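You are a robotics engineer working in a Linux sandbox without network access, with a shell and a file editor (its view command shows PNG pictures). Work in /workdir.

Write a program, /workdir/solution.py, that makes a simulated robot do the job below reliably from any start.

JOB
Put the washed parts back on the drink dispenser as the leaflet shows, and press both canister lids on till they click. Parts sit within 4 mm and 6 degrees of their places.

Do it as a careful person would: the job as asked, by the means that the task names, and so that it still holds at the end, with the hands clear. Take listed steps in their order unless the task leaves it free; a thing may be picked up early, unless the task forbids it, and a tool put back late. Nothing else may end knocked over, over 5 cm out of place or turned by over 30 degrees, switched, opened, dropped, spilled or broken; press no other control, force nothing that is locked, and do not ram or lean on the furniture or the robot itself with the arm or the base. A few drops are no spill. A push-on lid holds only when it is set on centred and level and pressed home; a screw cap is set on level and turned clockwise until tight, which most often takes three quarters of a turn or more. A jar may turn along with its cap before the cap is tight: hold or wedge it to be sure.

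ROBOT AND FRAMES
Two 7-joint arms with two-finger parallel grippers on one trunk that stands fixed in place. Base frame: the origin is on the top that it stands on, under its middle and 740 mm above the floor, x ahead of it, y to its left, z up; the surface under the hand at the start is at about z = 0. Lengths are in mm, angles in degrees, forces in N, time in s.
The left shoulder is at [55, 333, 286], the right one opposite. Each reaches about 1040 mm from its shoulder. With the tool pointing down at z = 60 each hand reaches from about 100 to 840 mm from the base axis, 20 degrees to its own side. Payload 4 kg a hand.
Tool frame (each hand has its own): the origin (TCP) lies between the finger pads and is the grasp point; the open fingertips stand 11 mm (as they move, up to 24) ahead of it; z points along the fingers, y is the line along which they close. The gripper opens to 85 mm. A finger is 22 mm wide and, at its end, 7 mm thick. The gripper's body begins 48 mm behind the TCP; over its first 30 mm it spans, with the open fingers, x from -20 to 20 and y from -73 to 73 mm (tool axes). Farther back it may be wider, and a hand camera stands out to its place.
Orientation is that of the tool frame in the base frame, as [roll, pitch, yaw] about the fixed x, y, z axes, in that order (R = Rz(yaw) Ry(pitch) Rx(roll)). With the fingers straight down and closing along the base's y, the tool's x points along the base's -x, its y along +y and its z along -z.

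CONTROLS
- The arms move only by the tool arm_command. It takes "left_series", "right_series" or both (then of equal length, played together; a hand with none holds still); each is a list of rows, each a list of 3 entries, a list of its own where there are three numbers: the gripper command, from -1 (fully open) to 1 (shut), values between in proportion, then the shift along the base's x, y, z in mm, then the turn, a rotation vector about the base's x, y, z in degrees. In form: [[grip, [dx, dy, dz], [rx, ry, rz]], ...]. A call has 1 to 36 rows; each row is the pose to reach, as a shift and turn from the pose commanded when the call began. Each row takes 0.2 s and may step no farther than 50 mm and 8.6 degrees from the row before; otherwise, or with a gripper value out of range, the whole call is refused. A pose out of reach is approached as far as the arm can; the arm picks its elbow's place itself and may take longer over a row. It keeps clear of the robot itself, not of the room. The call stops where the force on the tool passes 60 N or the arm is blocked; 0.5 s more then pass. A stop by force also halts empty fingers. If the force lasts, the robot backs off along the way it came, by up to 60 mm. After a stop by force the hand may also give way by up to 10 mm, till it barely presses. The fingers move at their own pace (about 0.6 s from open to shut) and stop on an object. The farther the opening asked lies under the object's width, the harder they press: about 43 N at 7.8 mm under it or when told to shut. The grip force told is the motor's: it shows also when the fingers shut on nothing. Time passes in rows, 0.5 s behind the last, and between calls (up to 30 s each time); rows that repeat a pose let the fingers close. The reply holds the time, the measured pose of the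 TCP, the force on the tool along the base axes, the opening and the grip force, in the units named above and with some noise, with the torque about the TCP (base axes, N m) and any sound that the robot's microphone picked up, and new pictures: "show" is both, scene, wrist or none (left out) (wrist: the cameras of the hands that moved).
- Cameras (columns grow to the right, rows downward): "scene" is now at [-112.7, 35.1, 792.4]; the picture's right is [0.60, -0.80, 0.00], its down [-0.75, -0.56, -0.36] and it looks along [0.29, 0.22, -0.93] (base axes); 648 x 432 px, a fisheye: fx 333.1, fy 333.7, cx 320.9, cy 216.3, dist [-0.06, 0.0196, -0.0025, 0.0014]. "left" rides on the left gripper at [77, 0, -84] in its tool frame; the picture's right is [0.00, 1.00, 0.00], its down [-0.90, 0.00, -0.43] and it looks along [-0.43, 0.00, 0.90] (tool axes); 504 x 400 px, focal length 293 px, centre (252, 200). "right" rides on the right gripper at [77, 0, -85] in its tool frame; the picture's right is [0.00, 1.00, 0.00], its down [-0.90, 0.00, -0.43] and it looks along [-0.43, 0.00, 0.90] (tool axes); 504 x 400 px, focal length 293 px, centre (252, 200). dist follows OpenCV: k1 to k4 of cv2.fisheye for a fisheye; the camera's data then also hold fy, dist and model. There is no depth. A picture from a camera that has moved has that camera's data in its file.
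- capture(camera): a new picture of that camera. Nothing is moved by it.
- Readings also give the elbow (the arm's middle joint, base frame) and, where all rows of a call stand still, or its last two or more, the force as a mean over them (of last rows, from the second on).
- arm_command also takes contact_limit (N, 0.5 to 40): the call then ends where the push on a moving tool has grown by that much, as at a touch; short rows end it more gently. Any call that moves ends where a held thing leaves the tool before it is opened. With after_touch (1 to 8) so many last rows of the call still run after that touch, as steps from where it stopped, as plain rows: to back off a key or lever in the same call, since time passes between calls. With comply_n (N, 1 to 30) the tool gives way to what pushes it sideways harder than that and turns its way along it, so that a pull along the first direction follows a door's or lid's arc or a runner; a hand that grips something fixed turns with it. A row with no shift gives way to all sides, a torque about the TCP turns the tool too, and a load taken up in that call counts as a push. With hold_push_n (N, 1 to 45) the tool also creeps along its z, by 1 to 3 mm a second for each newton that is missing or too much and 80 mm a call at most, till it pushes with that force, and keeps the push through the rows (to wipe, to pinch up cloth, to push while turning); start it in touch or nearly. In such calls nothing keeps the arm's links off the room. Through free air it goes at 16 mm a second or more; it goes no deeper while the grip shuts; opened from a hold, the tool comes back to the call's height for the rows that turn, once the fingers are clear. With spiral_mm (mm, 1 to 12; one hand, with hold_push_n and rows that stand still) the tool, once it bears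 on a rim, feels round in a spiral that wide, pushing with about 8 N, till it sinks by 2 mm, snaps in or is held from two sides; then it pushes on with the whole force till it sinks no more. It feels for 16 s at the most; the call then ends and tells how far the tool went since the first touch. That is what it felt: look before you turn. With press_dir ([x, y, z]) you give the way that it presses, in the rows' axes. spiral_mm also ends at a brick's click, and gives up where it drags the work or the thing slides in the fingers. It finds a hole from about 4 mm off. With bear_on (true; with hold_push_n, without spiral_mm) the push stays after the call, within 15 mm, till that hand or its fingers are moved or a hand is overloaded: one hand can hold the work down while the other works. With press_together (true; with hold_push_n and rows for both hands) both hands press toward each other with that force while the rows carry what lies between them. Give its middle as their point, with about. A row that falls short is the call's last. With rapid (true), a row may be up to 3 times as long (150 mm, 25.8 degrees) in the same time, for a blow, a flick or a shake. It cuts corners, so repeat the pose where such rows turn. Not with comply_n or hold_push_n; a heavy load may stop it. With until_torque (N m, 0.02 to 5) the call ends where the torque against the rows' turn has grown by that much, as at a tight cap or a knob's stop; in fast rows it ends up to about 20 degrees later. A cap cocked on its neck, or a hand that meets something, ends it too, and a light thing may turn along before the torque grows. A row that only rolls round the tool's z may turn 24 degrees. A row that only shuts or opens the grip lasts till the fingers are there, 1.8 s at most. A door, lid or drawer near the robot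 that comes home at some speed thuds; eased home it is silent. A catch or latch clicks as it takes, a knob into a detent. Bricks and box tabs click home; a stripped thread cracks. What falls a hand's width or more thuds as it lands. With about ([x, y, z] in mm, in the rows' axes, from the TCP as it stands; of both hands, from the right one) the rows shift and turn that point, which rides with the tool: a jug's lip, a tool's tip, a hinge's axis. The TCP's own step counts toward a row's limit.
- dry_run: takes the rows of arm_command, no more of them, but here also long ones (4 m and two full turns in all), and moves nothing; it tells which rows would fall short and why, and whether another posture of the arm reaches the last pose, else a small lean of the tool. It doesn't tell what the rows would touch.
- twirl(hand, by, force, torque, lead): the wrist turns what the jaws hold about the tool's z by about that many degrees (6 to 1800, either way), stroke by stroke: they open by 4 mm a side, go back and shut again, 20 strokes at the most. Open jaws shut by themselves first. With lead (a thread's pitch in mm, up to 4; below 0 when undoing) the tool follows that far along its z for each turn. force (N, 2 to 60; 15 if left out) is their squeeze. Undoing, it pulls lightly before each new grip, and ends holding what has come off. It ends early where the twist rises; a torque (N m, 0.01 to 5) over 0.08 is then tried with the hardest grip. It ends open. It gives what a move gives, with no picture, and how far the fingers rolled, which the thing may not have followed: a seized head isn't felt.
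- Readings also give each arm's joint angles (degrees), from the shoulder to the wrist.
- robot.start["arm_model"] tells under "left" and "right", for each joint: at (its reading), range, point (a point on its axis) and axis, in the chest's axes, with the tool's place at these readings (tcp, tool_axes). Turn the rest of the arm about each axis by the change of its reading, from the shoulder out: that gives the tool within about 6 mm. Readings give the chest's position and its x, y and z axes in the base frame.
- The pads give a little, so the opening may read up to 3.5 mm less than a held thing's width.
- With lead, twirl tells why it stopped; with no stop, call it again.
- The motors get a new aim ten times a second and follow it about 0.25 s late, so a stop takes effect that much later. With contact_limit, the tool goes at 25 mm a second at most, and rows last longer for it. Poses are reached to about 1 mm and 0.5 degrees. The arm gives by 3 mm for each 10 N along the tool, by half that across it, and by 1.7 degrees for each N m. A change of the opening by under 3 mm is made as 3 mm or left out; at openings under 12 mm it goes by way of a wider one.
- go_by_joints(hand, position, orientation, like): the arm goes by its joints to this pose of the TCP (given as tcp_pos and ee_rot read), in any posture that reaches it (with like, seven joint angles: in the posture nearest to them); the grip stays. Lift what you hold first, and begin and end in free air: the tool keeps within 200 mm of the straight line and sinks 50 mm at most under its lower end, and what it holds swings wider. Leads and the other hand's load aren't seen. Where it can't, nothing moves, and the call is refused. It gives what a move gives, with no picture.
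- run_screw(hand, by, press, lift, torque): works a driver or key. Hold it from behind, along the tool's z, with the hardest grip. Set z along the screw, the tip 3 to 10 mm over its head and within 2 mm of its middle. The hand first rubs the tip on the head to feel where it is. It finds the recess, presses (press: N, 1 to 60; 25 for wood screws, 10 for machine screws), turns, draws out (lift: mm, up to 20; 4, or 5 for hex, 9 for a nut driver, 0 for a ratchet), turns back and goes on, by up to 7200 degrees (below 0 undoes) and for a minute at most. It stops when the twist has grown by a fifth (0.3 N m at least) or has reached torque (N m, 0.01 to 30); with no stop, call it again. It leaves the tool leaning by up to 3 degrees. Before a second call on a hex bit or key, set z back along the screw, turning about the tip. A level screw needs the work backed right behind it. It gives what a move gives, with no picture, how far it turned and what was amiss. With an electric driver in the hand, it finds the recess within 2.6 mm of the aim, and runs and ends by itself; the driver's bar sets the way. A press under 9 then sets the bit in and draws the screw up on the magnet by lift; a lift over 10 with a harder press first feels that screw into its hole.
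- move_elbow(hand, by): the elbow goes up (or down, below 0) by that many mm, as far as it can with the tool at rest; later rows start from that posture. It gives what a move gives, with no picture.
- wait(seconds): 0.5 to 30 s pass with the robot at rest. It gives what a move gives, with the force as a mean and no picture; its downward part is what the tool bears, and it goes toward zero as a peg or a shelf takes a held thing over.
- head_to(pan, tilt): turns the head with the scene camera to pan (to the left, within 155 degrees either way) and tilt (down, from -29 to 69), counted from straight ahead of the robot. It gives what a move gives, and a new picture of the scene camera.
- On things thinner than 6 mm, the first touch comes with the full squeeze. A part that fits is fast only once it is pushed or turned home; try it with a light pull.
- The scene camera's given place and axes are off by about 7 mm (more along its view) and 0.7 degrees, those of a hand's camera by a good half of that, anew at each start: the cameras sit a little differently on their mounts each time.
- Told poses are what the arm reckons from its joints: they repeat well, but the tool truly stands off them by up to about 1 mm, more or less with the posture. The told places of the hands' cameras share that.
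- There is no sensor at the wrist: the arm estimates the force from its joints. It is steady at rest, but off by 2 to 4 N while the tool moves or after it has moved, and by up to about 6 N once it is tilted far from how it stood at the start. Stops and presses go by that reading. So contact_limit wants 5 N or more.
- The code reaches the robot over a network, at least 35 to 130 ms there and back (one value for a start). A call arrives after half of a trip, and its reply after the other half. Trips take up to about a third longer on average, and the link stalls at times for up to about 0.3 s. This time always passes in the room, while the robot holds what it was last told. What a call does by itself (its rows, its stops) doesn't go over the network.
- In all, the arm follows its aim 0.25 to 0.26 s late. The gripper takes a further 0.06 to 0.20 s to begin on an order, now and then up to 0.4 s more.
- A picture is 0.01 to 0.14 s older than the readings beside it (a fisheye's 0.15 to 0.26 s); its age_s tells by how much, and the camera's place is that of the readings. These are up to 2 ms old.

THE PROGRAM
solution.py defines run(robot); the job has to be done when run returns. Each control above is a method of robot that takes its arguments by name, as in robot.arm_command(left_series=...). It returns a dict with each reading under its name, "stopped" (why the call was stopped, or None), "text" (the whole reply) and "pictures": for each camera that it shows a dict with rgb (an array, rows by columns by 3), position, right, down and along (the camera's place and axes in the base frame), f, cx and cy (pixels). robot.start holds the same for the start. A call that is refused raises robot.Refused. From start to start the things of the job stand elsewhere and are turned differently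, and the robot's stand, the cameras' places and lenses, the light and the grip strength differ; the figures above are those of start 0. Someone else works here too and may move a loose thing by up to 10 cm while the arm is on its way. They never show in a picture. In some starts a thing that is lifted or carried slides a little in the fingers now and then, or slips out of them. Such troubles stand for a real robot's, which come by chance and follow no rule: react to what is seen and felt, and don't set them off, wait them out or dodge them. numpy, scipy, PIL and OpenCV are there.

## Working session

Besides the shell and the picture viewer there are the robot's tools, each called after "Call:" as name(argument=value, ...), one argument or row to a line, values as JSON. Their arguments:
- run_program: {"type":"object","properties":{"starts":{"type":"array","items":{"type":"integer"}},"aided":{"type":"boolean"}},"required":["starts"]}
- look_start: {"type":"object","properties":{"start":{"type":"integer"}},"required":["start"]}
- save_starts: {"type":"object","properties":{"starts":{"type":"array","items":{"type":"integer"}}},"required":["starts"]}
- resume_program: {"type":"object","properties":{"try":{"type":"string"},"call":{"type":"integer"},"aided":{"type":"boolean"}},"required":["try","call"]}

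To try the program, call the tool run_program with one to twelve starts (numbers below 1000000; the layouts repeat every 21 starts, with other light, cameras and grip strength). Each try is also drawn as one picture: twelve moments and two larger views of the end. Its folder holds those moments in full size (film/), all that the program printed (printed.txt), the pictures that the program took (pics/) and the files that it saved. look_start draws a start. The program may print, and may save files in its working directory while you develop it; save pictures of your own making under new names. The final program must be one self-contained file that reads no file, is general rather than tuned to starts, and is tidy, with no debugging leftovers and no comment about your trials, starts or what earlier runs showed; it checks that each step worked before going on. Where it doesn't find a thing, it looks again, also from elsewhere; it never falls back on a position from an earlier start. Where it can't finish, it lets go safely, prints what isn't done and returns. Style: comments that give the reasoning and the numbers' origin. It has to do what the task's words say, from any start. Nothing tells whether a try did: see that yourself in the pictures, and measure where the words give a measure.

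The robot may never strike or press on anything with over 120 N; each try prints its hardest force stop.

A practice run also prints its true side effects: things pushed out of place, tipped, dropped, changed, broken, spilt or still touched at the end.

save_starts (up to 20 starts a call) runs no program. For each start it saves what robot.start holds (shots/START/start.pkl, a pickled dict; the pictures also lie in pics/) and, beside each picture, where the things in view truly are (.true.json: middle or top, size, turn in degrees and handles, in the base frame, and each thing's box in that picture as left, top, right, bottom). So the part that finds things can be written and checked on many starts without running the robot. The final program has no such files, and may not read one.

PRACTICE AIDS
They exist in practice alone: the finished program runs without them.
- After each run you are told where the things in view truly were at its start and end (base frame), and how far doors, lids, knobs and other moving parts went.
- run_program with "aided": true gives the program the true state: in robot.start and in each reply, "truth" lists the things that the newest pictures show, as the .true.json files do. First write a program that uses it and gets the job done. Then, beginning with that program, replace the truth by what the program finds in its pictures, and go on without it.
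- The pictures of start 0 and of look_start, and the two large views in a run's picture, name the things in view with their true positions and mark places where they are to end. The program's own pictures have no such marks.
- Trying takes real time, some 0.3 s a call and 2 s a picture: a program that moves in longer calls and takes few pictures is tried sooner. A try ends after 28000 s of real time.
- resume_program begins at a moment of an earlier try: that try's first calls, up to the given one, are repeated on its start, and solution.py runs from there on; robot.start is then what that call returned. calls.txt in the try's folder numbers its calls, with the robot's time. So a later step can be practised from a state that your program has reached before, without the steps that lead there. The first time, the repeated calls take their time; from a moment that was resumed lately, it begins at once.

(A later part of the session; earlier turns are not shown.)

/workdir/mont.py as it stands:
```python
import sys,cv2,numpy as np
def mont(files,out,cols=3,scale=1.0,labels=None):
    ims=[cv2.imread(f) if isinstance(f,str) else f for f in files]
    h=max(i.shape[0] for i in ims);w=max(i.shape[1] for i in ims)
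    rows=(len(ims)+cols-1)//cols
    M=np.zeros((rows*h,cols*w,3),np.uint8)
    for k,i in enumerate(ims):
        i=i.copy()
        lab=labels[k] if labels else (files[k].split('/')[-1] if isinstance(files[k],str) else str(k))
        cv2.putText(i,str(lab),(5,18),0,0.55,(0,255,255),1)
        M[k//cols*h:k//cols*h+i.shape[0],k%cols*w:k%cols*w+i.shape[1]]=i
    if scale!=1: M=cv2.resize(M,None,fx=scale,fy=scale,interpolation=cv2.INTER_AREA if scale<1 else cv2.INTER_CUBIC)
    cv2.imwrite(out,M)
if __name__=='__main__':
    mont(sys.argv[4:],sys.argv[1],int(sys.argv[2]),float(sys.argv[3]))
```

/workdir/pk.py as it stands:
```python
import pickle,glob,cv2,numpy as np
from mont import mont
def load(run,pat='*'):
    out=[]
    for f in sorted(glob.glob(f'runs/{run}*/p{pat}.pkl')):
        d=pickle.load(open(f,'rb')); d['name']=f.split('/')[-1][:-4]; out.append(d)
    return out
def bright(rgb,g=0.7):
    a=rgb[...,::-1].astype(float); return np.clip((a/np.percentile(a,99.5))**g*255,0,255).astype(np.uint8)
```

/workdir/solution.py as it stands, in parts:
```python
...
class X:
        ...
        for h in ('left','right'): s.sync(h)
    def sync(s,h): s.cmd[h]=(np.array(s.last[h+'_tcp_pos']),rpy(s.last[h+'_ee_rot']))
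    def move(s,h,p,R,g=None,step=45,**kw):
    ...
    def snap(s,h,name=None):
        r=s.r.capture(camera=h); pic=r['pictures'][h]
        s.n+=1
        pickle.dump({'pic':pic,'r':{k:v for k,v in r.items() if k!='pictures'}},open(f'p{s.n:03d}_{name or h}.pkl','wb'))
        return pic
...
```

```bash
cd /workdir; cat > kin.py <<'E'
import numpy as np, cv2, json, pickle, os, time
from scipy.spatial.transform import Rotation as Rot
np.set_printoptions(precision=1,suppress=True,linewidth=200)
def rot(axis, deg):
    a=np.radians(np.asarray(deg,float)); c,s=np.cos(a),np.sin(a)
    i,j=((1,2),(2,0),(0,1))[axis]
    R=np.zeros(a.shape+(3,3)); R[...,axis,axis]=1
    R[...,i,i]=c;R[...,j,j]=c;R[...,i,j]=-s;R[...,j,i]=s
    return R
def pose(R=np.eye(3),p=(0,0,0)):
    R=np.asarray(R,float);p=np.asarray(p,float)
    T=np.zeros(np.broadcast_shapes(R.shape[:-2],p.shape[:-1])+(4,4));T[...,:3,:3]=R;T[...,:3,3]=p;T[...,3,3]=1
    return T
inv=np.linalg.inv
def wrap(a): return (a+180)%360-180
class Arm:
    def __init__(s,start,h):
        m=start['arm_model'][h]; ch=np.array(start['chest position'])
        P=np.array(m['point']+[m['tcp']])+ch; A=np.array(m['axis'])
        for i in range(7):
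            R=Rot.from_rotvec(-A[i]/np.linalg.norm(A[i])*np.radians(m['at'][i])).as_matrix()
            P[i+1:]=(P[i+1:]-P[i])@R.T+P[i]; A[i+1:]=A[i+1:]@R.T
        s.sign=np.sign(A[:,1]+A[:,2]); s.S=np.array([P[0,0],P[0,1],P[1,2]])
        s.a=P[2,1]-P[0,1]; s.b=P[6,1]-P[2,1]
        s.L1=P[3,2]-P[1,2]; s.L2=P[5,2]-P[3,2]; s.L3=P[7,2]-P[5,2]
        s.lo,s.hi=np.array(m['range']).T
    def fk(s,q):
        t=np.asarray(q,float)*s.sign
        R2=rot(2,t[...,0])@rot(1,t[...,1]); R4=R2@rot(2,t[...,2])@rot(1,t[...,3])
        R=R4@rot(2,t[...,4])@rot(1,t[...,5])@rot(2,t[...,6]+180)
        E=s.S+R2@[0,s.a,s.L1]; W=E+R4@[0,s.b,s.L2]
        return pose(R,W+R[...,2]*s.L3),E,W
    def ik(s,T,t3,flip=False):
        d=T[...,:3,3]-T[...,:3,2]*s.L3-s.S
        t3=np.broadcast_to(t3,d.shape[:-1]); c3,s3=np.cos(np.radians(t3)),np.sin(np.radians(t3))
        A,B=2*s.L1*s.L2,2*s.a*s.L2*s3
        C=(d**2).sum(-1)-s.a**2-s.b**2-s.L1**2-s.L2**2-2*s.a*s.b*c3
        with np.errstate(invalid='ignore'):
            t4=np.arctan2(B,A)+np.arccos(C/np.hypot(A,B))
            vx=s.L2*np.sin(t4)*c3-s.b*s3; vy=s.a+s.L2*np.sin(t4)*s3+s.b*c3; vz=s.L1+s.L2*np.cos(t4)
            r=np.sqrt(d[...,0]**2+d[...,1]**2-vy**2)
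        t2=np.degrees(np.arctan2(r,d[...,2])-np.arctan2(vx,vz)); t1=np.degrees(np.arctan2(d[...,1],d[...,0])-np.arctan2(vy,r)); t4=np.degrees(t4)
        M=np.swapaxes(rot(2,t1)@rot(1,t2)@rot(2,t3)@rot(1,t4),-1,-2)@T[...,:3,:3]
        k=np.where((M[...,0,2]>=0)!=flip,1,-1)
        t5=np.degrees(np.arctan2(k*M[...,1,2],k*M[...,0,2])); t6=k*np.degrees(np.arccos(np.clip(M[...,2,2],-1,1)))
        t7=np.degrees(np.arctan2(k*M[...,2,1],-k*M[...,2,0]))-180
        return wrap(np.stack([t1,t2,t3,t4,t5,t6,t7],-1)*s.sign)
    def margin(s,q): return np.nan_to_num(np.minimum(q-s.lo,s.hi-q).min(-1),nan=-99)
CAM=pose(np.array([[0,1,0],[-0.9023,0,-0.4311],[-0.4311,0,0.9023]]).T,[77,0,-84.5])
def tool_of(r,h): return pose(Rot.from_euler('xyz',r[h+'_ee_rot'],degrees=True).as_matrix(),r[h+'_tcp_pos'])
class X:
    def __init__(s,robot):
        s.r=robot; s.last=robot.start; s.arm={h:Arm(robot.start,h) for h in ('left','right')}; s.n=0; s.g={'left':-1,'right':-1}
    def q(s,h): return np.array(s.last[h+'_joint angles'])
    def goq(s,h,q):
        T=s.arm[h].fk(q)[0]; t0=s.last['time']; q0=s.q(h)
        try: s.last=s.r.go_by_joints(hand=h,position=T[:3,3].tolist(),orientation=Rot.from_matrix(T[:3,:3]).as_euler('xyz',degrees=True).tolist(),like=np.asarray(q).tolist())
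        except s.r.Refused as e:
            print('REFUSED',h,q0,q,e); return False
        print('goq',h,q,'dq',np.abs(q-q0).max().round(),'err',s.q(h)-q,np.array(s.last[h+'_tcp_pos'])-T[:3,3],'t %.1f'%(s.last['time']-t0),s.last['stopped'])
        return True
    def path(s,h,q,zmin=200):
        q0=s.q(h); n=int(np.ceil(np.abs(q-q0)[:6].max()/60+1e-6))
        for k in range(1,n+1):
            if not s.goq(h,q0+(q-q0)*k/n): return False
        return True
    def best(s,h,Ts,t3s=(0,-25,25)):
        a=s.arm[h]; Q=np.concatenate([a.ik(Ts,t3) for t3 in t3s]); TT=np.concatenate([Ts]*len(t3s))
        c=np.abs(Q-s.q(h))[:,6]*0.05+np.abs(Q[:,2])*0.2+np.degrees(np.arccos(-TT[:,2,2]))+np.where(a.margin(Q)>6,0,1e4)
        i=np.nanargmin(np.nan_to_num(c,nan=1e5))
        return Q[i] if c[i]<1e4 else None
    def go(s,h,T):
        q=s.best(h,T[None])
        if q is None: print('no ik',h,T[:3,3]); return False
        return s.path(h,q)
    def rel(s,h,d,g=None,n=None,**kw):
        if g is not None: s.g[h]=g
        n=n or int(np.linalg.norm(d)//40+1)
        rows=[[s.g[h],(np.array(d)*k/n).tolist(),[0,0,0]] for k in range(1,n+1)]
        s.last=s.r.arm_command(**{h+'_series':rows+[rows[-1]]},show='none',**kw); return s.last
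    def views(s,campos,target,rolls=np.arange(0,360,15)):
        a=np.array(target,float)-campos; a/=np.linalg.norm(a)
        dn=np.array([1.,0.01,0.5]); dn-=a*(a@dn); dn/=np.linalg.norm(dn)
        C=np.array([np.cross(dn,a),dn,a]).T@rot(2,rolls)
        return pose(C,campos)@inv(CAM)
    def look(s,h,campos,target,name=None,rolls=np.arange(0,360,15)):
        q=s.best(h,s.views(np.array(campos,float),target,rolls))
        if q is None: print('no view',h,campos,name); return
        if s.path(h,q): return s.snap(h,name)
    def snap(s,h,name=None):
        r=s.r.capture(camera=h); pic=r['pictures'][h]
        s.n+=1
        pickle.dump({'pic':pic,'cam':h,'truth':r.get('truth'),'r':{k:v for k,v in s.last.items() if k!='pictures'}},open(f'p{s.n:03d}_{name or h}.pkl','wb'))
        return pic
DOWN=np.diag([-1.,1,-1])
def down(p,yaw=0): return pose(rot(2,yaw)@DOWN,p)
def sph(az,el): return np.array([np.cos(np.radians(az))*np.cos(np.radians(el)),np.sin(np.radians(az))*np.cos(np.radians(el)),np.sin(np.radians(el))])
E
python3 - <<'E'
from kin import *
st=pickle.load(open('shots/1/start.pkl','rb'))
for h in ('left','right'):
    a=Arm(st,h); print(a.sign,a.S,a.a,a.b,a.L1,a.L2,a.L3)
    q=np.array(st[h+'_joint angles']); T=a.fk(q)[0]; print(T-tool_of(st,h)); print(q,a.ik(T,q[2]*a.sign[2]))
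E
cat kin.py > solution.py; cat >> solution.py <<'E'
def run(robot):
    x=X(robot)
    # start 1: dispenser at (450,-80), front toward -y
    x.go('left',down([200,400,400]))
    c=np.array([450,-80,100.])
    for az,el,d,t in ((0,89.9,330,(0,0,0)),(0,89.9,250,(0,-60,0)),(-90,60,300,(0,-20,-20)),(-90,35,300,(0,-20,-20)),(-90,20,270,(0,-20,-20)),(-135,40,320,(0,-20,-20)),(-90,40,210,(0,-70,-80)),(-45,45,320,(0,-20,-20)),(-90,70,280,(0,0,0)),(-90,70,200,(-45,40,70)),(-90,70,200,(45,40,70)),(-90,60,180,(-98,-30,20)),(-90,60,180,(98,-30,20)),(0,89.9,330,(0,0,0)),(180,55,330,(0,0,0)),(90,60,300,(0,0,0)),(0,89.9,350,(0,0,0))):
        x.look('right',c+t+sph(az,el)*d,c+t,'disp')
    x.go('right',down([500,-300,300]))
    c=np.array([658,-339,10.])
    for az,el,d in ((0,89.9,170),(180,45,170),(180,20,200),(135,30,200),(-90,25,200),(-135,60,180)):
        x.look('right',c+sph(az,el)*d,c,'lid')
    x.go('right',down([400,-330,300]))
    x.go('right',down([350,-350,400]))
    for nm,c,dirs in (('funnel',[364,126,25],((0,89.9,170),(90,60,170),(90,30,190),(90,15,200),(0,89.9,250))),('malt',[187,20,45],((0,89.9,210),(90,60,220),(60,35,230),(0,89.9,300)))):
        c=np.array(c,float)
        for az,el,d in dirs: x.look('left',c+sph(az,el)*d,c,nm)
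    x.go('left',down([350,200,400]))
    x.look('left',[400,100,400],[0,0,200],'pole')
    x.look('left',[400,100,550],[-100,0,600],'pole')
    x.look('left',[400,0,500],[60,-330,300],'base')
    x.go('left',down([350,200,400]))
    x.go('right',down([450,-200,350]))
    x.look('left',[450,60,430],[450,-200,430],'hand',rolls=np.arange(0,360,5))
    x.go('right',down([450,-200,350],90))
    x.snap('left','hand')
    x.rel('right',[0,0,0],g=1,n=5); x.snap('left','hand'); x.snap('right','shut')
    x.rel('right',[0,0,0],g=-0.3,n=5); x.snap('left','hand'); x.snap('right','half'); print(x.last['text'])
    x.go('right',down([450,-200,350],-90))
    x.snap('left','hand')
    print(robot.dry_run(right_series=[[-1,[0,0,-100],[0,0,0]],[-1,[-390,400,-100],[0,0,0]]]))
    for pan in (-60,0,60):
        r=robot.head_to(pan=pan,tilt=60); x.n+=1
        pickle.dump({'pic':r['pictures']['scene'],'cam':'scene','r':{k:v for k,v in r.items() if k!='pictures'}},open(f'p{x.n:03d}_scene.pkl','wb'))
E
```

```text
[-1.  1.  1.  1.  1.  1.  1.] [ 60.  329.9 285.8] 11.744353816547346 -13.097110075968999 420.76006577814667 314.33110088282945 309.50047172204006
[[ 0.  -0.  -0.  -0.1]
 [-0.  -0.   0.  -0.2]
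 [ 0.   0.   0.   0.5]
 [ 0.   0.   0.   0. ]]
[ 15.    7.  -22.7  81.8   2.6  91.7 142.5] [ 15.    7.  -22.7  81.8   2.6  91.7 142.5]
[ 1.  1. -1.  1. -1.  1. -1.] [  60.  -330.1  285.8] -11.765285622961017 13.070104636951896 420.81924358171284 314.3208499535058 309.49998053388276
[[ 0.  -0.  -0.  -0. ]
 [-0.  -0.  -0.  -0.4]
 [ 0.  -0.   0.  -0.1]
 [ 0.   0.   0.   0. ]]
[ 32.4   3.6   0.4  78.    0.   98.5 148. ] [ 32.4   3.6   0.4  78.    0.   98.5 148. ]
```

Call:
run_program(
  starts=[1],
  aided=true,
)

```text
start 1: the program ran to its end; ended at 261 s after 99 calls; force stops 1, the hardest at 67 N; side effects: none; picture: runs/006_start1/film.png
truly, at the start (base frame, mm): drip pan middle [913.0, 9.0, 12.0], turned 90.0 degrees; cup grid middle [725.0, -54.0, 11.0], turned 80.0 degrees; bowl bridge middle [605.0, -88.0, 13.0], turned 92.0 degrees; mixing funnel middle [162.0, 181.0, 23.0], turned 87.0 degrees; steam hood middle [112.0, -173.0, 10.0], turned 179.0 degrees; cocoa canister middle [280.0, -78.0, 45.0], turned -4.0 degrees; powder rotor middle [127.0, -71.0, 37.0], turned -85.0 degrees; mixing funnel middle [364.0, 126.0, 23.0], turned 106.0 degrees; steam hood middle [219.0, -318.0, 10.0], turned 150.0 degrees; malt canister middle [187.0, 37.0, 45.0], turned -179.0 degrees; powder rotor middle [-108.0, -225.0, 37.0], turned -166.0 degrees; canister lid middle [658.0, -339.0, 10.0], turned -91.0 degrees; canister lid middle [804.0, -216.0, 10.0], turned 36.0 degrees; drink dispenser middle [450.0, -80.0, 87.0], turned 0.0 degrees
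truly, at the end (base frame, mm): drip pan middle [913.0, 9.0, 12.0], turned 90.0 degrees; cup grid middle [725.0, -54.0, 11.0], turned 80.0 degrees; bowl bridge middle [605.0, -88.0, 13.0], turned 92.0 degrees; mixing funnel middle [162.0, 181.0, 23.0], turned 87.0 degrees; steam hood middle [112.0, -173.0, 10.0], turned 179.0 degrees; cocoa canister middle [280.0, -78.0, 45.0], turned -4.0 degrees; powder rotor middle [127.0, -71.0, 37.0], turned -85.0 degrees; mixing funnel middle [364.0, 126.0, 23.0], turned 106.0 degrees; steam hood middle [219.0, -318.0, 10.0], turned 150.0 degrees; malt canister middle [187.0, 37.0, 45.0], turned -179.0 degrees; canister lid middle [658.0, -339.0, 10.0], turned -91.0 degrees; canister lid middle [804.0, -216.0, 10.0], turned 36.0 degrees; drink dispenser middle [450.0, -80.0, 87.0], turned 0.0 degrees
.5  0.2 -0.3] t 9.9 None
{'stopped': None, 'text': 'right hand would fall short: row 2 (row 2: the arm would meet the other arm; short by 15.0 mm and 0.0 degrees; no clear posture reaches the last pose from here; it does with the tool turned by [11.0, 11.0, 0.0] degrees about the base axes)', 'right hand would fall short': 'row 2 (row 2: the arm would meet the other arm; short by 15.0 mm and 0.0 degrees; no clear posture reaches the last pose from here; it does with the tool turned by [11.0, 11.0, 0.0] degrees about the base axes)', 'truth': [{'name': 'drip pan', 'centre': [913.0, 9.0, 12.0], 'size': [172.0, 102.0, 24.0], 'yaw': 90.0, 'tilt': 0, 'foot_top_z': [0.0, 24.0]}, {'name': 'cup grid', 'centre': [725.0, -54.0, 11.0], 'size': [162.0, 92.0, 21.0], 'yaw': 80.0, 'tilt': 0, 'foot_top_z': [0.0, 21.0]}, {'name': 'bowl bridge', 'centre': [605.0, -88.0, 13.0], 'size': [216.0, 56.0, 26.0], 'yaw': 92.0, 'tilt': 0, 'foot_top_z': [0.0,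 26.0]}, {'name': 'mixing funnel', 'centre': [162.0, 181.0, 23.0], 'size': [54.0, 54.0, 46.0], 'yaw': 87.0, 'tilt': 0, 'foot_top_z': [0.0, 46.0]}, {'name': 'steam hood', 'centre': [112.0, -173.0, 10.0], 'size': [54.0, 54.0, 20.0], 'yaw': 179.0, 'tilt': 0, 'foot_top_z': [0.0, 20.0]}, {'name': 'cocoa canister', 'centre': [280.0, -78.0, 45.0], 'size': [58.0, 138.0, 90.0], 'yaw': -4.0, 'tilt': 0, 'foot_top_z': [0.0, 90.0]}, {'name': 'powder rotor', 'centre': [127.0, -71.0, 37.0], 'size': [42.0, 42.0, 73.0], 'yaw': -85.0, 'tilt': 0, 'foot_top_z': [0.0, 73.0]}, {'name': 'mixing funnel', 'centre': [364.0, 126.0, 23.0], 'size': [54.0, 54.0, 46.0], 'yaw': 106.0, 'tilt': 0, 'foot_top_z': [0.0, 46.0]}, {'name': 'steam hood', 'centre': [219.0, -318.0, 10.0], 'size': [54.0, 54.0, 20.0], 'yaw': 150.0, 'tilt': 0, 'foot_top_z': [0.0, 20.0]}, {'name': 'malt canister', 'centre': [187.0, 37.0, 45.0], 'size': [58.0, 138.0, 90.0], 'yaw': -179.0, 'tilt': 0, 'foot_top_z': [0.0, 90.0]}, {'name': 'powder rotor', 'centre': [-108.0, -225.0, 37.0], 'size': [42.0, 42.0, 73.0], 'yaw': -166.0, 'tilt': 0, 'foot_top_z': [0.0, 73.0]}, {'name': 'canister lid', 'centre': [658.0, -339.0, 10.0], 'size': [58.0, 84.0, 19.0], 'yaw': -91.0, 'tilt': 0, 'foot_top_z': [0.0, 19.0]}, {'name': 'canister lid', 'centre': [804.0, -216.0, 10.0], 'size': [58.0, 84.0, 19.0], 'yaw': 36.0, 'tilt': 0, 'foot_top_z': [0.0, 19.0]}, {'name': 'drink dispenser', 'centre': [450.0, -80.0, 87.0], 'size': [216.0, 218.0, 173.0], 'yaw': 0.0, 'tilt': 0, 'foot_top_z': [0.0, 173.0]}], 'pictures': {}}
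```

```bash
cd /workdir; cut -c1-230 runs/006_start1/printed.txt | head -90; python3 -c "
from pk import *
L=load('006')
for i in range(0,len(L),16):
    mont([bright(d['pic']['rgb']) for d in L[i:i+16]],f'v/e{i//16}.png',4,1,[d['name'] for d in L[i:i+16]])
"
```

```text
goq left [ -27.1  -21.8    0.   105.8    0.    96.  -152.9] dq 295.0 err [  8.6  10.9 -16.5  -7.7   7.5   1.7  44.5] [ 64.  -30.2   8.2] t 11.7 stopped (left hand): the force on the tool passed its limit at 67 N (the readings are 
goq right [ 20.6  41.    0.   49.8 -15.3 110.1 142.4] dq 37.0 err [-0.1  0.  -0.4 -0.2  0.4  0.  -0.3] [0.  0.2 0.2] t 2.4 None
goq right [ 11.3  36.5   0.   73.  -16.4  90.5 142. ] dq 23.0 err [ 0.  -0.2  0.1  0.2 -0.1 -0.2  0.3] [-0.1  0.  -0.1] t 1.9 None
goq right [  19.4   17.2    0.    94.9   -4.7   66.8 -108.1] dq 250.0 err [ 1.3 -0.2  1.6  0.2 -0.3 -0.2  0.4] [ 0.   0.1 -0.1] t 13.4 None
goq right [ -8.5  23.    0.  103.8 -31.9  65.3 -70.7] dq 37.0 err [ 0.7  0.1  1.  -0.  -0.3  0.3  0.6] [ 0.2  0.  -0.6] t 2.7 None
goq right [-17.6  33.6   0.  109.2 -46.4  65.3 -44.9] dq 25.0 err [-0.6  0.1 -0.9 -0.3  0.7 -0.1 -0.7] [-0.6 -0.2 -0.3] t 2.1 None
goq right [  14.7   -8.4    0.   133.4  -18.4   33.8 -132. ] dq 86.0 err [-2.1  0.  -1.5 -0.  -1.1  0.1  1.5] [ 0.  -0.3  0.3] t 5.2 None
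goq right [ -0.9  32.4   0.  110.5 -34.6  47.2 -70.1] dq 60.0 err [-0.8  0.1 -1.   0.1  0.3 -0.4 -0. ] [-0.2  0.1  0.1] t 4.0 None
goq right [  6.2  35.5   0.   70.  -16.2  85.8 -45.2] dq 41.0 err [-0.1 -0.  -0.3 -0.   0.4 -0.  -0.5] [ 0.2 -0.3  0.3] t 2.8 None
goq right [  31.8   24.5    0.    82.     3.6   78.2 -127.1] dq 81.0 err [ 0.8 -0.1  1.3  0.1 -0.4 -0.1  0.5] [ 0.  -0.1 -0.1] t 4.9 None
goq right [  41.5   25.3    0.    81.7    2.8   78.2 -136.6] dq 10.0 err [-0.  -0.  -0.2  0.2  0.2 -0.2 -0.2] [-0.5  0.1 -1. ] t 1.4 None
goq right [  35.3   35.     0.    65.2    3.3   84.6 -130.2] dq 17.0 err [ 0.7  0.1  1.5 -0.  -0.9  0.   0.8] [ 0.5 -0.3 -0.3] t 1.6 None
goq right [  32.6   13.5    0.   113.5   -5.    50.9 -120. ] dq 48.0 err [-1.6  0.1 -2.1 -0.2  0.8  0.3 -0.9] [-0.4 -0.  -0.2] t 3.0 None
goq right [  21.    34.3    0.    79.5   -4.7   64.8 -109.5] dq 34.0 err [ 0.8  0.3  1.4 -0.4 -0.7  0.6  0.6] [ 0.5 -0.5 -0. ] t 2.3 None
goq right [  52.    26.9    0.    74.4   23.6   88.8 -114. ] dq 30.0 err [ 1.  -0.3  1.6  0.3 -0.5 -0.4  0.5] [-0.3  0.   0.3] t 2.3 None
goq right [ 46.2   6.7   0.  101.6   7.7  65.4 131.5] dq 245.0 err [-4.5  0.2 -5.2 -0.2  0.8  0.2 -1.2] [0.2 0.3 0.4] t 13.1 None
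goq right [40.7 30.3  0.  70.5  3.  82.6 50.1] dq 80.0 err [-0.  -0.1  0.2  0.2 -0.2 -0.2  0.3] [ 0.1 -0.1 -0.5] t 5.0 None
goq right [ 18.5   3.3   0.  102.6 -20.3  56.4  50.7] dq 32.0 err [ 3.4  0.   3.7 -0.2 -0.4  0.5  0.3] [ 0.2 -0.1  0.6] t 2.3 None
goq right [-13.5  20.9 -25.   84.3   8.9  76.8 168. ] dq 117.0 err [-0.1 -0.2  0.1  0.1 -0.2 -0.2  0. ] [ 0.2 -0.2  0. ] t 6.7 None
goq right [-11.8  50.3 -12.4  48.2  -3.1  92.8 155.6] dq 36.0 err [-0.6  0.  -1.5  0.3  0.8 -0.2 -0.3] [-0.2  0.4  0.2] t 2.4 None
goq right [-10.   79.8   0.   12.1 -14.9 109.1 143.3] dq 36.0 err [-0.4 -0.1 -3.8  0.4  3.7 -0.4 -0.4] [-0.3 -0.2 -0.1] t 2.3 None
goq right [ -3.1  60.   -1.9  56.3   5.8  65.  155.8] dq 44.0 err [ 0.1  0.2  0.3 -0.3 -0.2  0.3  0.2] [ 0.  -0.1  0.1] t 3.1 None
goq right [  4.2  40.4   0.  100.1  22.8  21.2 168.7] dq 44.0 err [-1.7  0.  -2.6  0.1  4.5  0.4 -3.8] [-0.1  0.2 -0. ] t 2.9 None
goq right [ -3.5  41.   -1.3 116.5  23.7  -9.3 161.6] dq 31.0 err [ 0.3 -0.1  0.2 -0.1  1.7  0.3 -1.9] [0.1 0.9 0.4] t 2.5 None
goq right [ -9.5  41.5   0.  132.9  20.1 -40.2 158.3] dq 31.0 err [ 1.3 -0.   2.1 -0.1  2.  -0.4 -2.4] [ 0.2  0.1 -0.1] t 2.3 None
goq right [  6.9  43.2   1.1 115.   38.6   1.3 117.6] dq 42.0 err [-0.1 -0.7 -0.2 -0.8 -3.1  1.7  3.7] [ 4.3 -2.4  7.3] t 3.0 None
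goq right [22.  45.   0.  97.1 55.  43.3 79.3] dq 42.0 err [-0.4 -0.1 -0.5 -0.2 -0.   0.1  0.4] [ 0.4  0.2 -0.2] t 2.9 None
goq right [-2.1 53.2 -0.2 79.3  8.2 59.8 19.4] dq 60.0 err [ 0.4  0.   0.7 -0.1 -0.5 -0.1  0.3] [ 0.3  0.1 -0.1] t 3.8 None
goq right [-25.8  61.5   0.   61.6 -38.6  76.1 -40.9] dq 61.0 err [-0.3 -0.1 -0.5  0.1  0.3 -0.3 -0.1] [ 0.1 -0.8 -0. ] t 3.8 None
goq right [  -2.    46.5    0.    78.3   -2.    50.1 -126.3] dq 85.0 err [ 0.6 -0.   0.9  0.1 -0.6 -0.1  0.3] [0.  0.2 0.1] t 5.2 None
no ik right [ 400. -330.  300.]
no ik right [ 350. -350.  400.]
goq left [  20.8    8.5   -7.5  112.9   27.6   65.6 -121.1] dq 40.0 err [ 0.4 -0.   0.5  0.1 -0.  -0.2  0.1] [-0.1  0.5 -0.4] t 2.6 None
goq left [  60.6   29.2    0.   127.3   49.3   34.5 -135.1] dq 39.0 err [ 0.1  0.   0.   0.1  0.1 -0.  -0.2] [-0.4  0.2 -0. ] t 2.5 None
goq left [  29.8   25.7    0.   120.8   -7.9   32.  -114.4] dq 57.0 err [ 0.5 -0.   0.2 -0.   0.4  0.  -0.7] [-0.1 -0.4  0.1] t 3.8 None
goq left [ -4.7  31.5   0.  129.  -56.9  42.1 -39.8] dq 75.0 err [ 4.9 -0.4  4.5  0.1 -0.9  1.5  0.4] [-3.7 -4.4 -0.4] t 5.2 stopped (left hand): the arm was blocked (upper arm on something outside); the commanded pose is now the 
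goq left [-19.4  43.3   0.  128.2 -61.9  53.2 -15.4] dq 24.0 err [ 20.1  -9.6   9.8   0.9   1.2  -4.6 -16.3] [ -3.7 -23.    8.6] t 2.2 stopped (left hand): the arm was blocked (upper arm on something outside); the commanded pose i
goq left [ 28.2  21.3   4.9 132.4  -6.7  38.8 -64.4] dq 54.0 err [ 0.1  0.1  0.   0.  -0.  -0.   0.1] [-0.  -0.1 -0.5] t 3.6 None
goq left [ 55.8   9.    0.  135.6  47.4  29.1 -97.1] dq 54.0 err [ 0.5  0.   0.8 -0.1 -0.4 -0.2  0.4] [ 0.5 -0.2 -0.2] t 3.5 None
goq left [  96.8   14.6    0.   133.9   45.1   36.9 -120.4] dq 41.0 err [-0.7  0.  -1.1 -0.1  0.3  0.3 -0.4] [-0.5 -0.   0.1] t 2.6 None
goq left [  62.9   10.9    0.   127.    -4.2   38.5 -151. ] dq 50.0 err [ 1.8 -0.   2.   0.1 -0.4  0.   0.4] [0.1 0.1 0. ] t 3.4 None
goq left [ 24.2  18.7   0.  132.3 -43.5  44.9 -54.2] dq 96.0 err [-1.4  0.  -1.9 -0.2  0.9 -0.4 -1.3] [ 0.  -0.3  0.2] t 5.7 None
goq left [ 54.9   5.3  -0.9 133.4  -7.1  41.  -59.2] dq 36.0 err [-1.8 -0.  -1.8  0.   0.1 -0.1 -0.3] [ 0.2  0.1 -0.1] t 2.7 None
goq left [ 87.   -8.    0.  134.6  28.4  37.5 -62.9] dq 35.0 err [-3.7  0.2 -3.2 -0.4 -1.2 -0.   1.2] [-0.4 -0.5  0.5] t 2.5 None
goq left [ 23.9   0.5   0.   89.    0.   90.5 156.1] dq 218.0 err [15.4 -0.6 15.5  0.5 -0.1 -0.1 -0.2] [-0.1 -0.2 -0.1] t 11.8 None
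goq left [ 24.8  20.5   0.   79.9 -26.8 108.  -36. ] dq 192.0 err [ 0.1 -0.   0.1  0.2 -0.  -0.1  0.1] [-0.2 -0.1 -0.2] t 10.4 None
no view left [400, 100, 550] pole
goq left [ 33.1  24.8   0.   55.8 -42.2 105.7 -87.2] dq 51.0 err [ 0.2 -0.2  0.2  0.4 -0.1 -0.3  0.1] [-0.8 -0.3 -0.1] t 3.4 None
goq left [ 23.9   0.5   0.   89.    0.   90.5 156.1] dq 243.0 err [-5.3  0.2 -5.5 -0.2  0.2  0.1 -0.2] [ 0.3 -0.1 -0.5] t 13.0 None
goq right [ 18.3  13.6   0.   82.9   0.   83.5 161.7] dq 288.0 err [-1.2  0.  -1.5  0.   0.4 -0.1 -0.1] [ 0.3 -0.6 -0.4] t 15.2 None
goq left [ 19.1   1.3  -3.7  98.7  28.7  44.4 159.3] dq 46.0 err [-1.6  0.1 -1.6 -0.2 -0.1  0.2  0. ] [0.3 0.  0.2] t 3.1 None
goq left [ 19.6   1.8  -1.8 108.6  57.1  -1.7 162.6] dq 46.0 err [-2.9  0.1 -3.4 -0.3 -0.1  0.8  0.1] [-0.  -0.3  0. ] t 3.1 None
goq left [ 20.1   2.4   0.  118.6  85.6 -47.9 166. ] dq 47.0 err [-5.7  0.1 -6.2 -0.1 -0.3  0.6  0.1] [-0.3 -0.3 -0. ] t 3.1 None
goq right [  18.3   13.6    0.    82.9    0.    83.5 -108.3] dq 270.0 err [ 1.9 -0.1  2.6  0.1 -0.7 -0.   0.8] [-0.3  0.3 -0.4] t 14.4 None
time: 246.0
left_tcp_pos: [426.0, -49.7, 452.9]
left_ee_rot: [112.1, 38.5, 33.4]
left_wrist_force: [0.7, -0.9, 1.5]
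left_mean force: [0.7, -0.97, 1.49]
left_torque: [0.17, 0.33, -0.15]
left_gripper_width: 85.3
left_grasp_force: 0.1
left_joint angles: [14.4, 2.6, -6.2, 118.4, 85.4, -47.4, 166.1]
left_elbow: [78.9, 331.0, 705.9]
right_tcp_pos: [449.7, -199.7, 350.0]
right_ee_rot: [-180.0, 0.0, -89.9]
right_wrist_force: [-0.3, 0.2, 0.3]
right_mean force: [-0.18, 0.42, 0.36]
right_torque: [-0.09, -0.04, 0.11]
right_gripper_width: 55.2
right_grasp_force: 0.0
right_joint angles: [20.2, 13.5, 2.6, 83.0, -0.7, 83.6, -107.5]
right_elbow: [154.0, -301.1, 695.0]
right joints allow a turn about the tool's z of: [70.0, -340.0]
chest position: [-0.0, -0.1, 285.8]
chest axes: [[1.0, 0.0, 0.0], [0.0, 1.0, 0.0], [0.0, 0.0, 1.0]]
head pan, tilt: [-6.0, 63.8]
hardest press of base, trunk or arm so far: 71 N
stops so far: 3, the hardest at 67 N
goq right [18.3 13.6  0.  82.9  0.  83.5 71.7] dq 179.0 err [-2.3 -0.1 -3.1  0.1  0.9 -0.2 -1.1] [-0.5  0.2 -0.3] t 9.9 None
{'stopped': None, 'text': 'right hand would fall short: row 2 (row 2: the arm would meet the other arm; short by 15.0 mm and 0.0 degrees; no clear posture reaches the last pose from here; it does with the tool turned by [11.0, 11.
```

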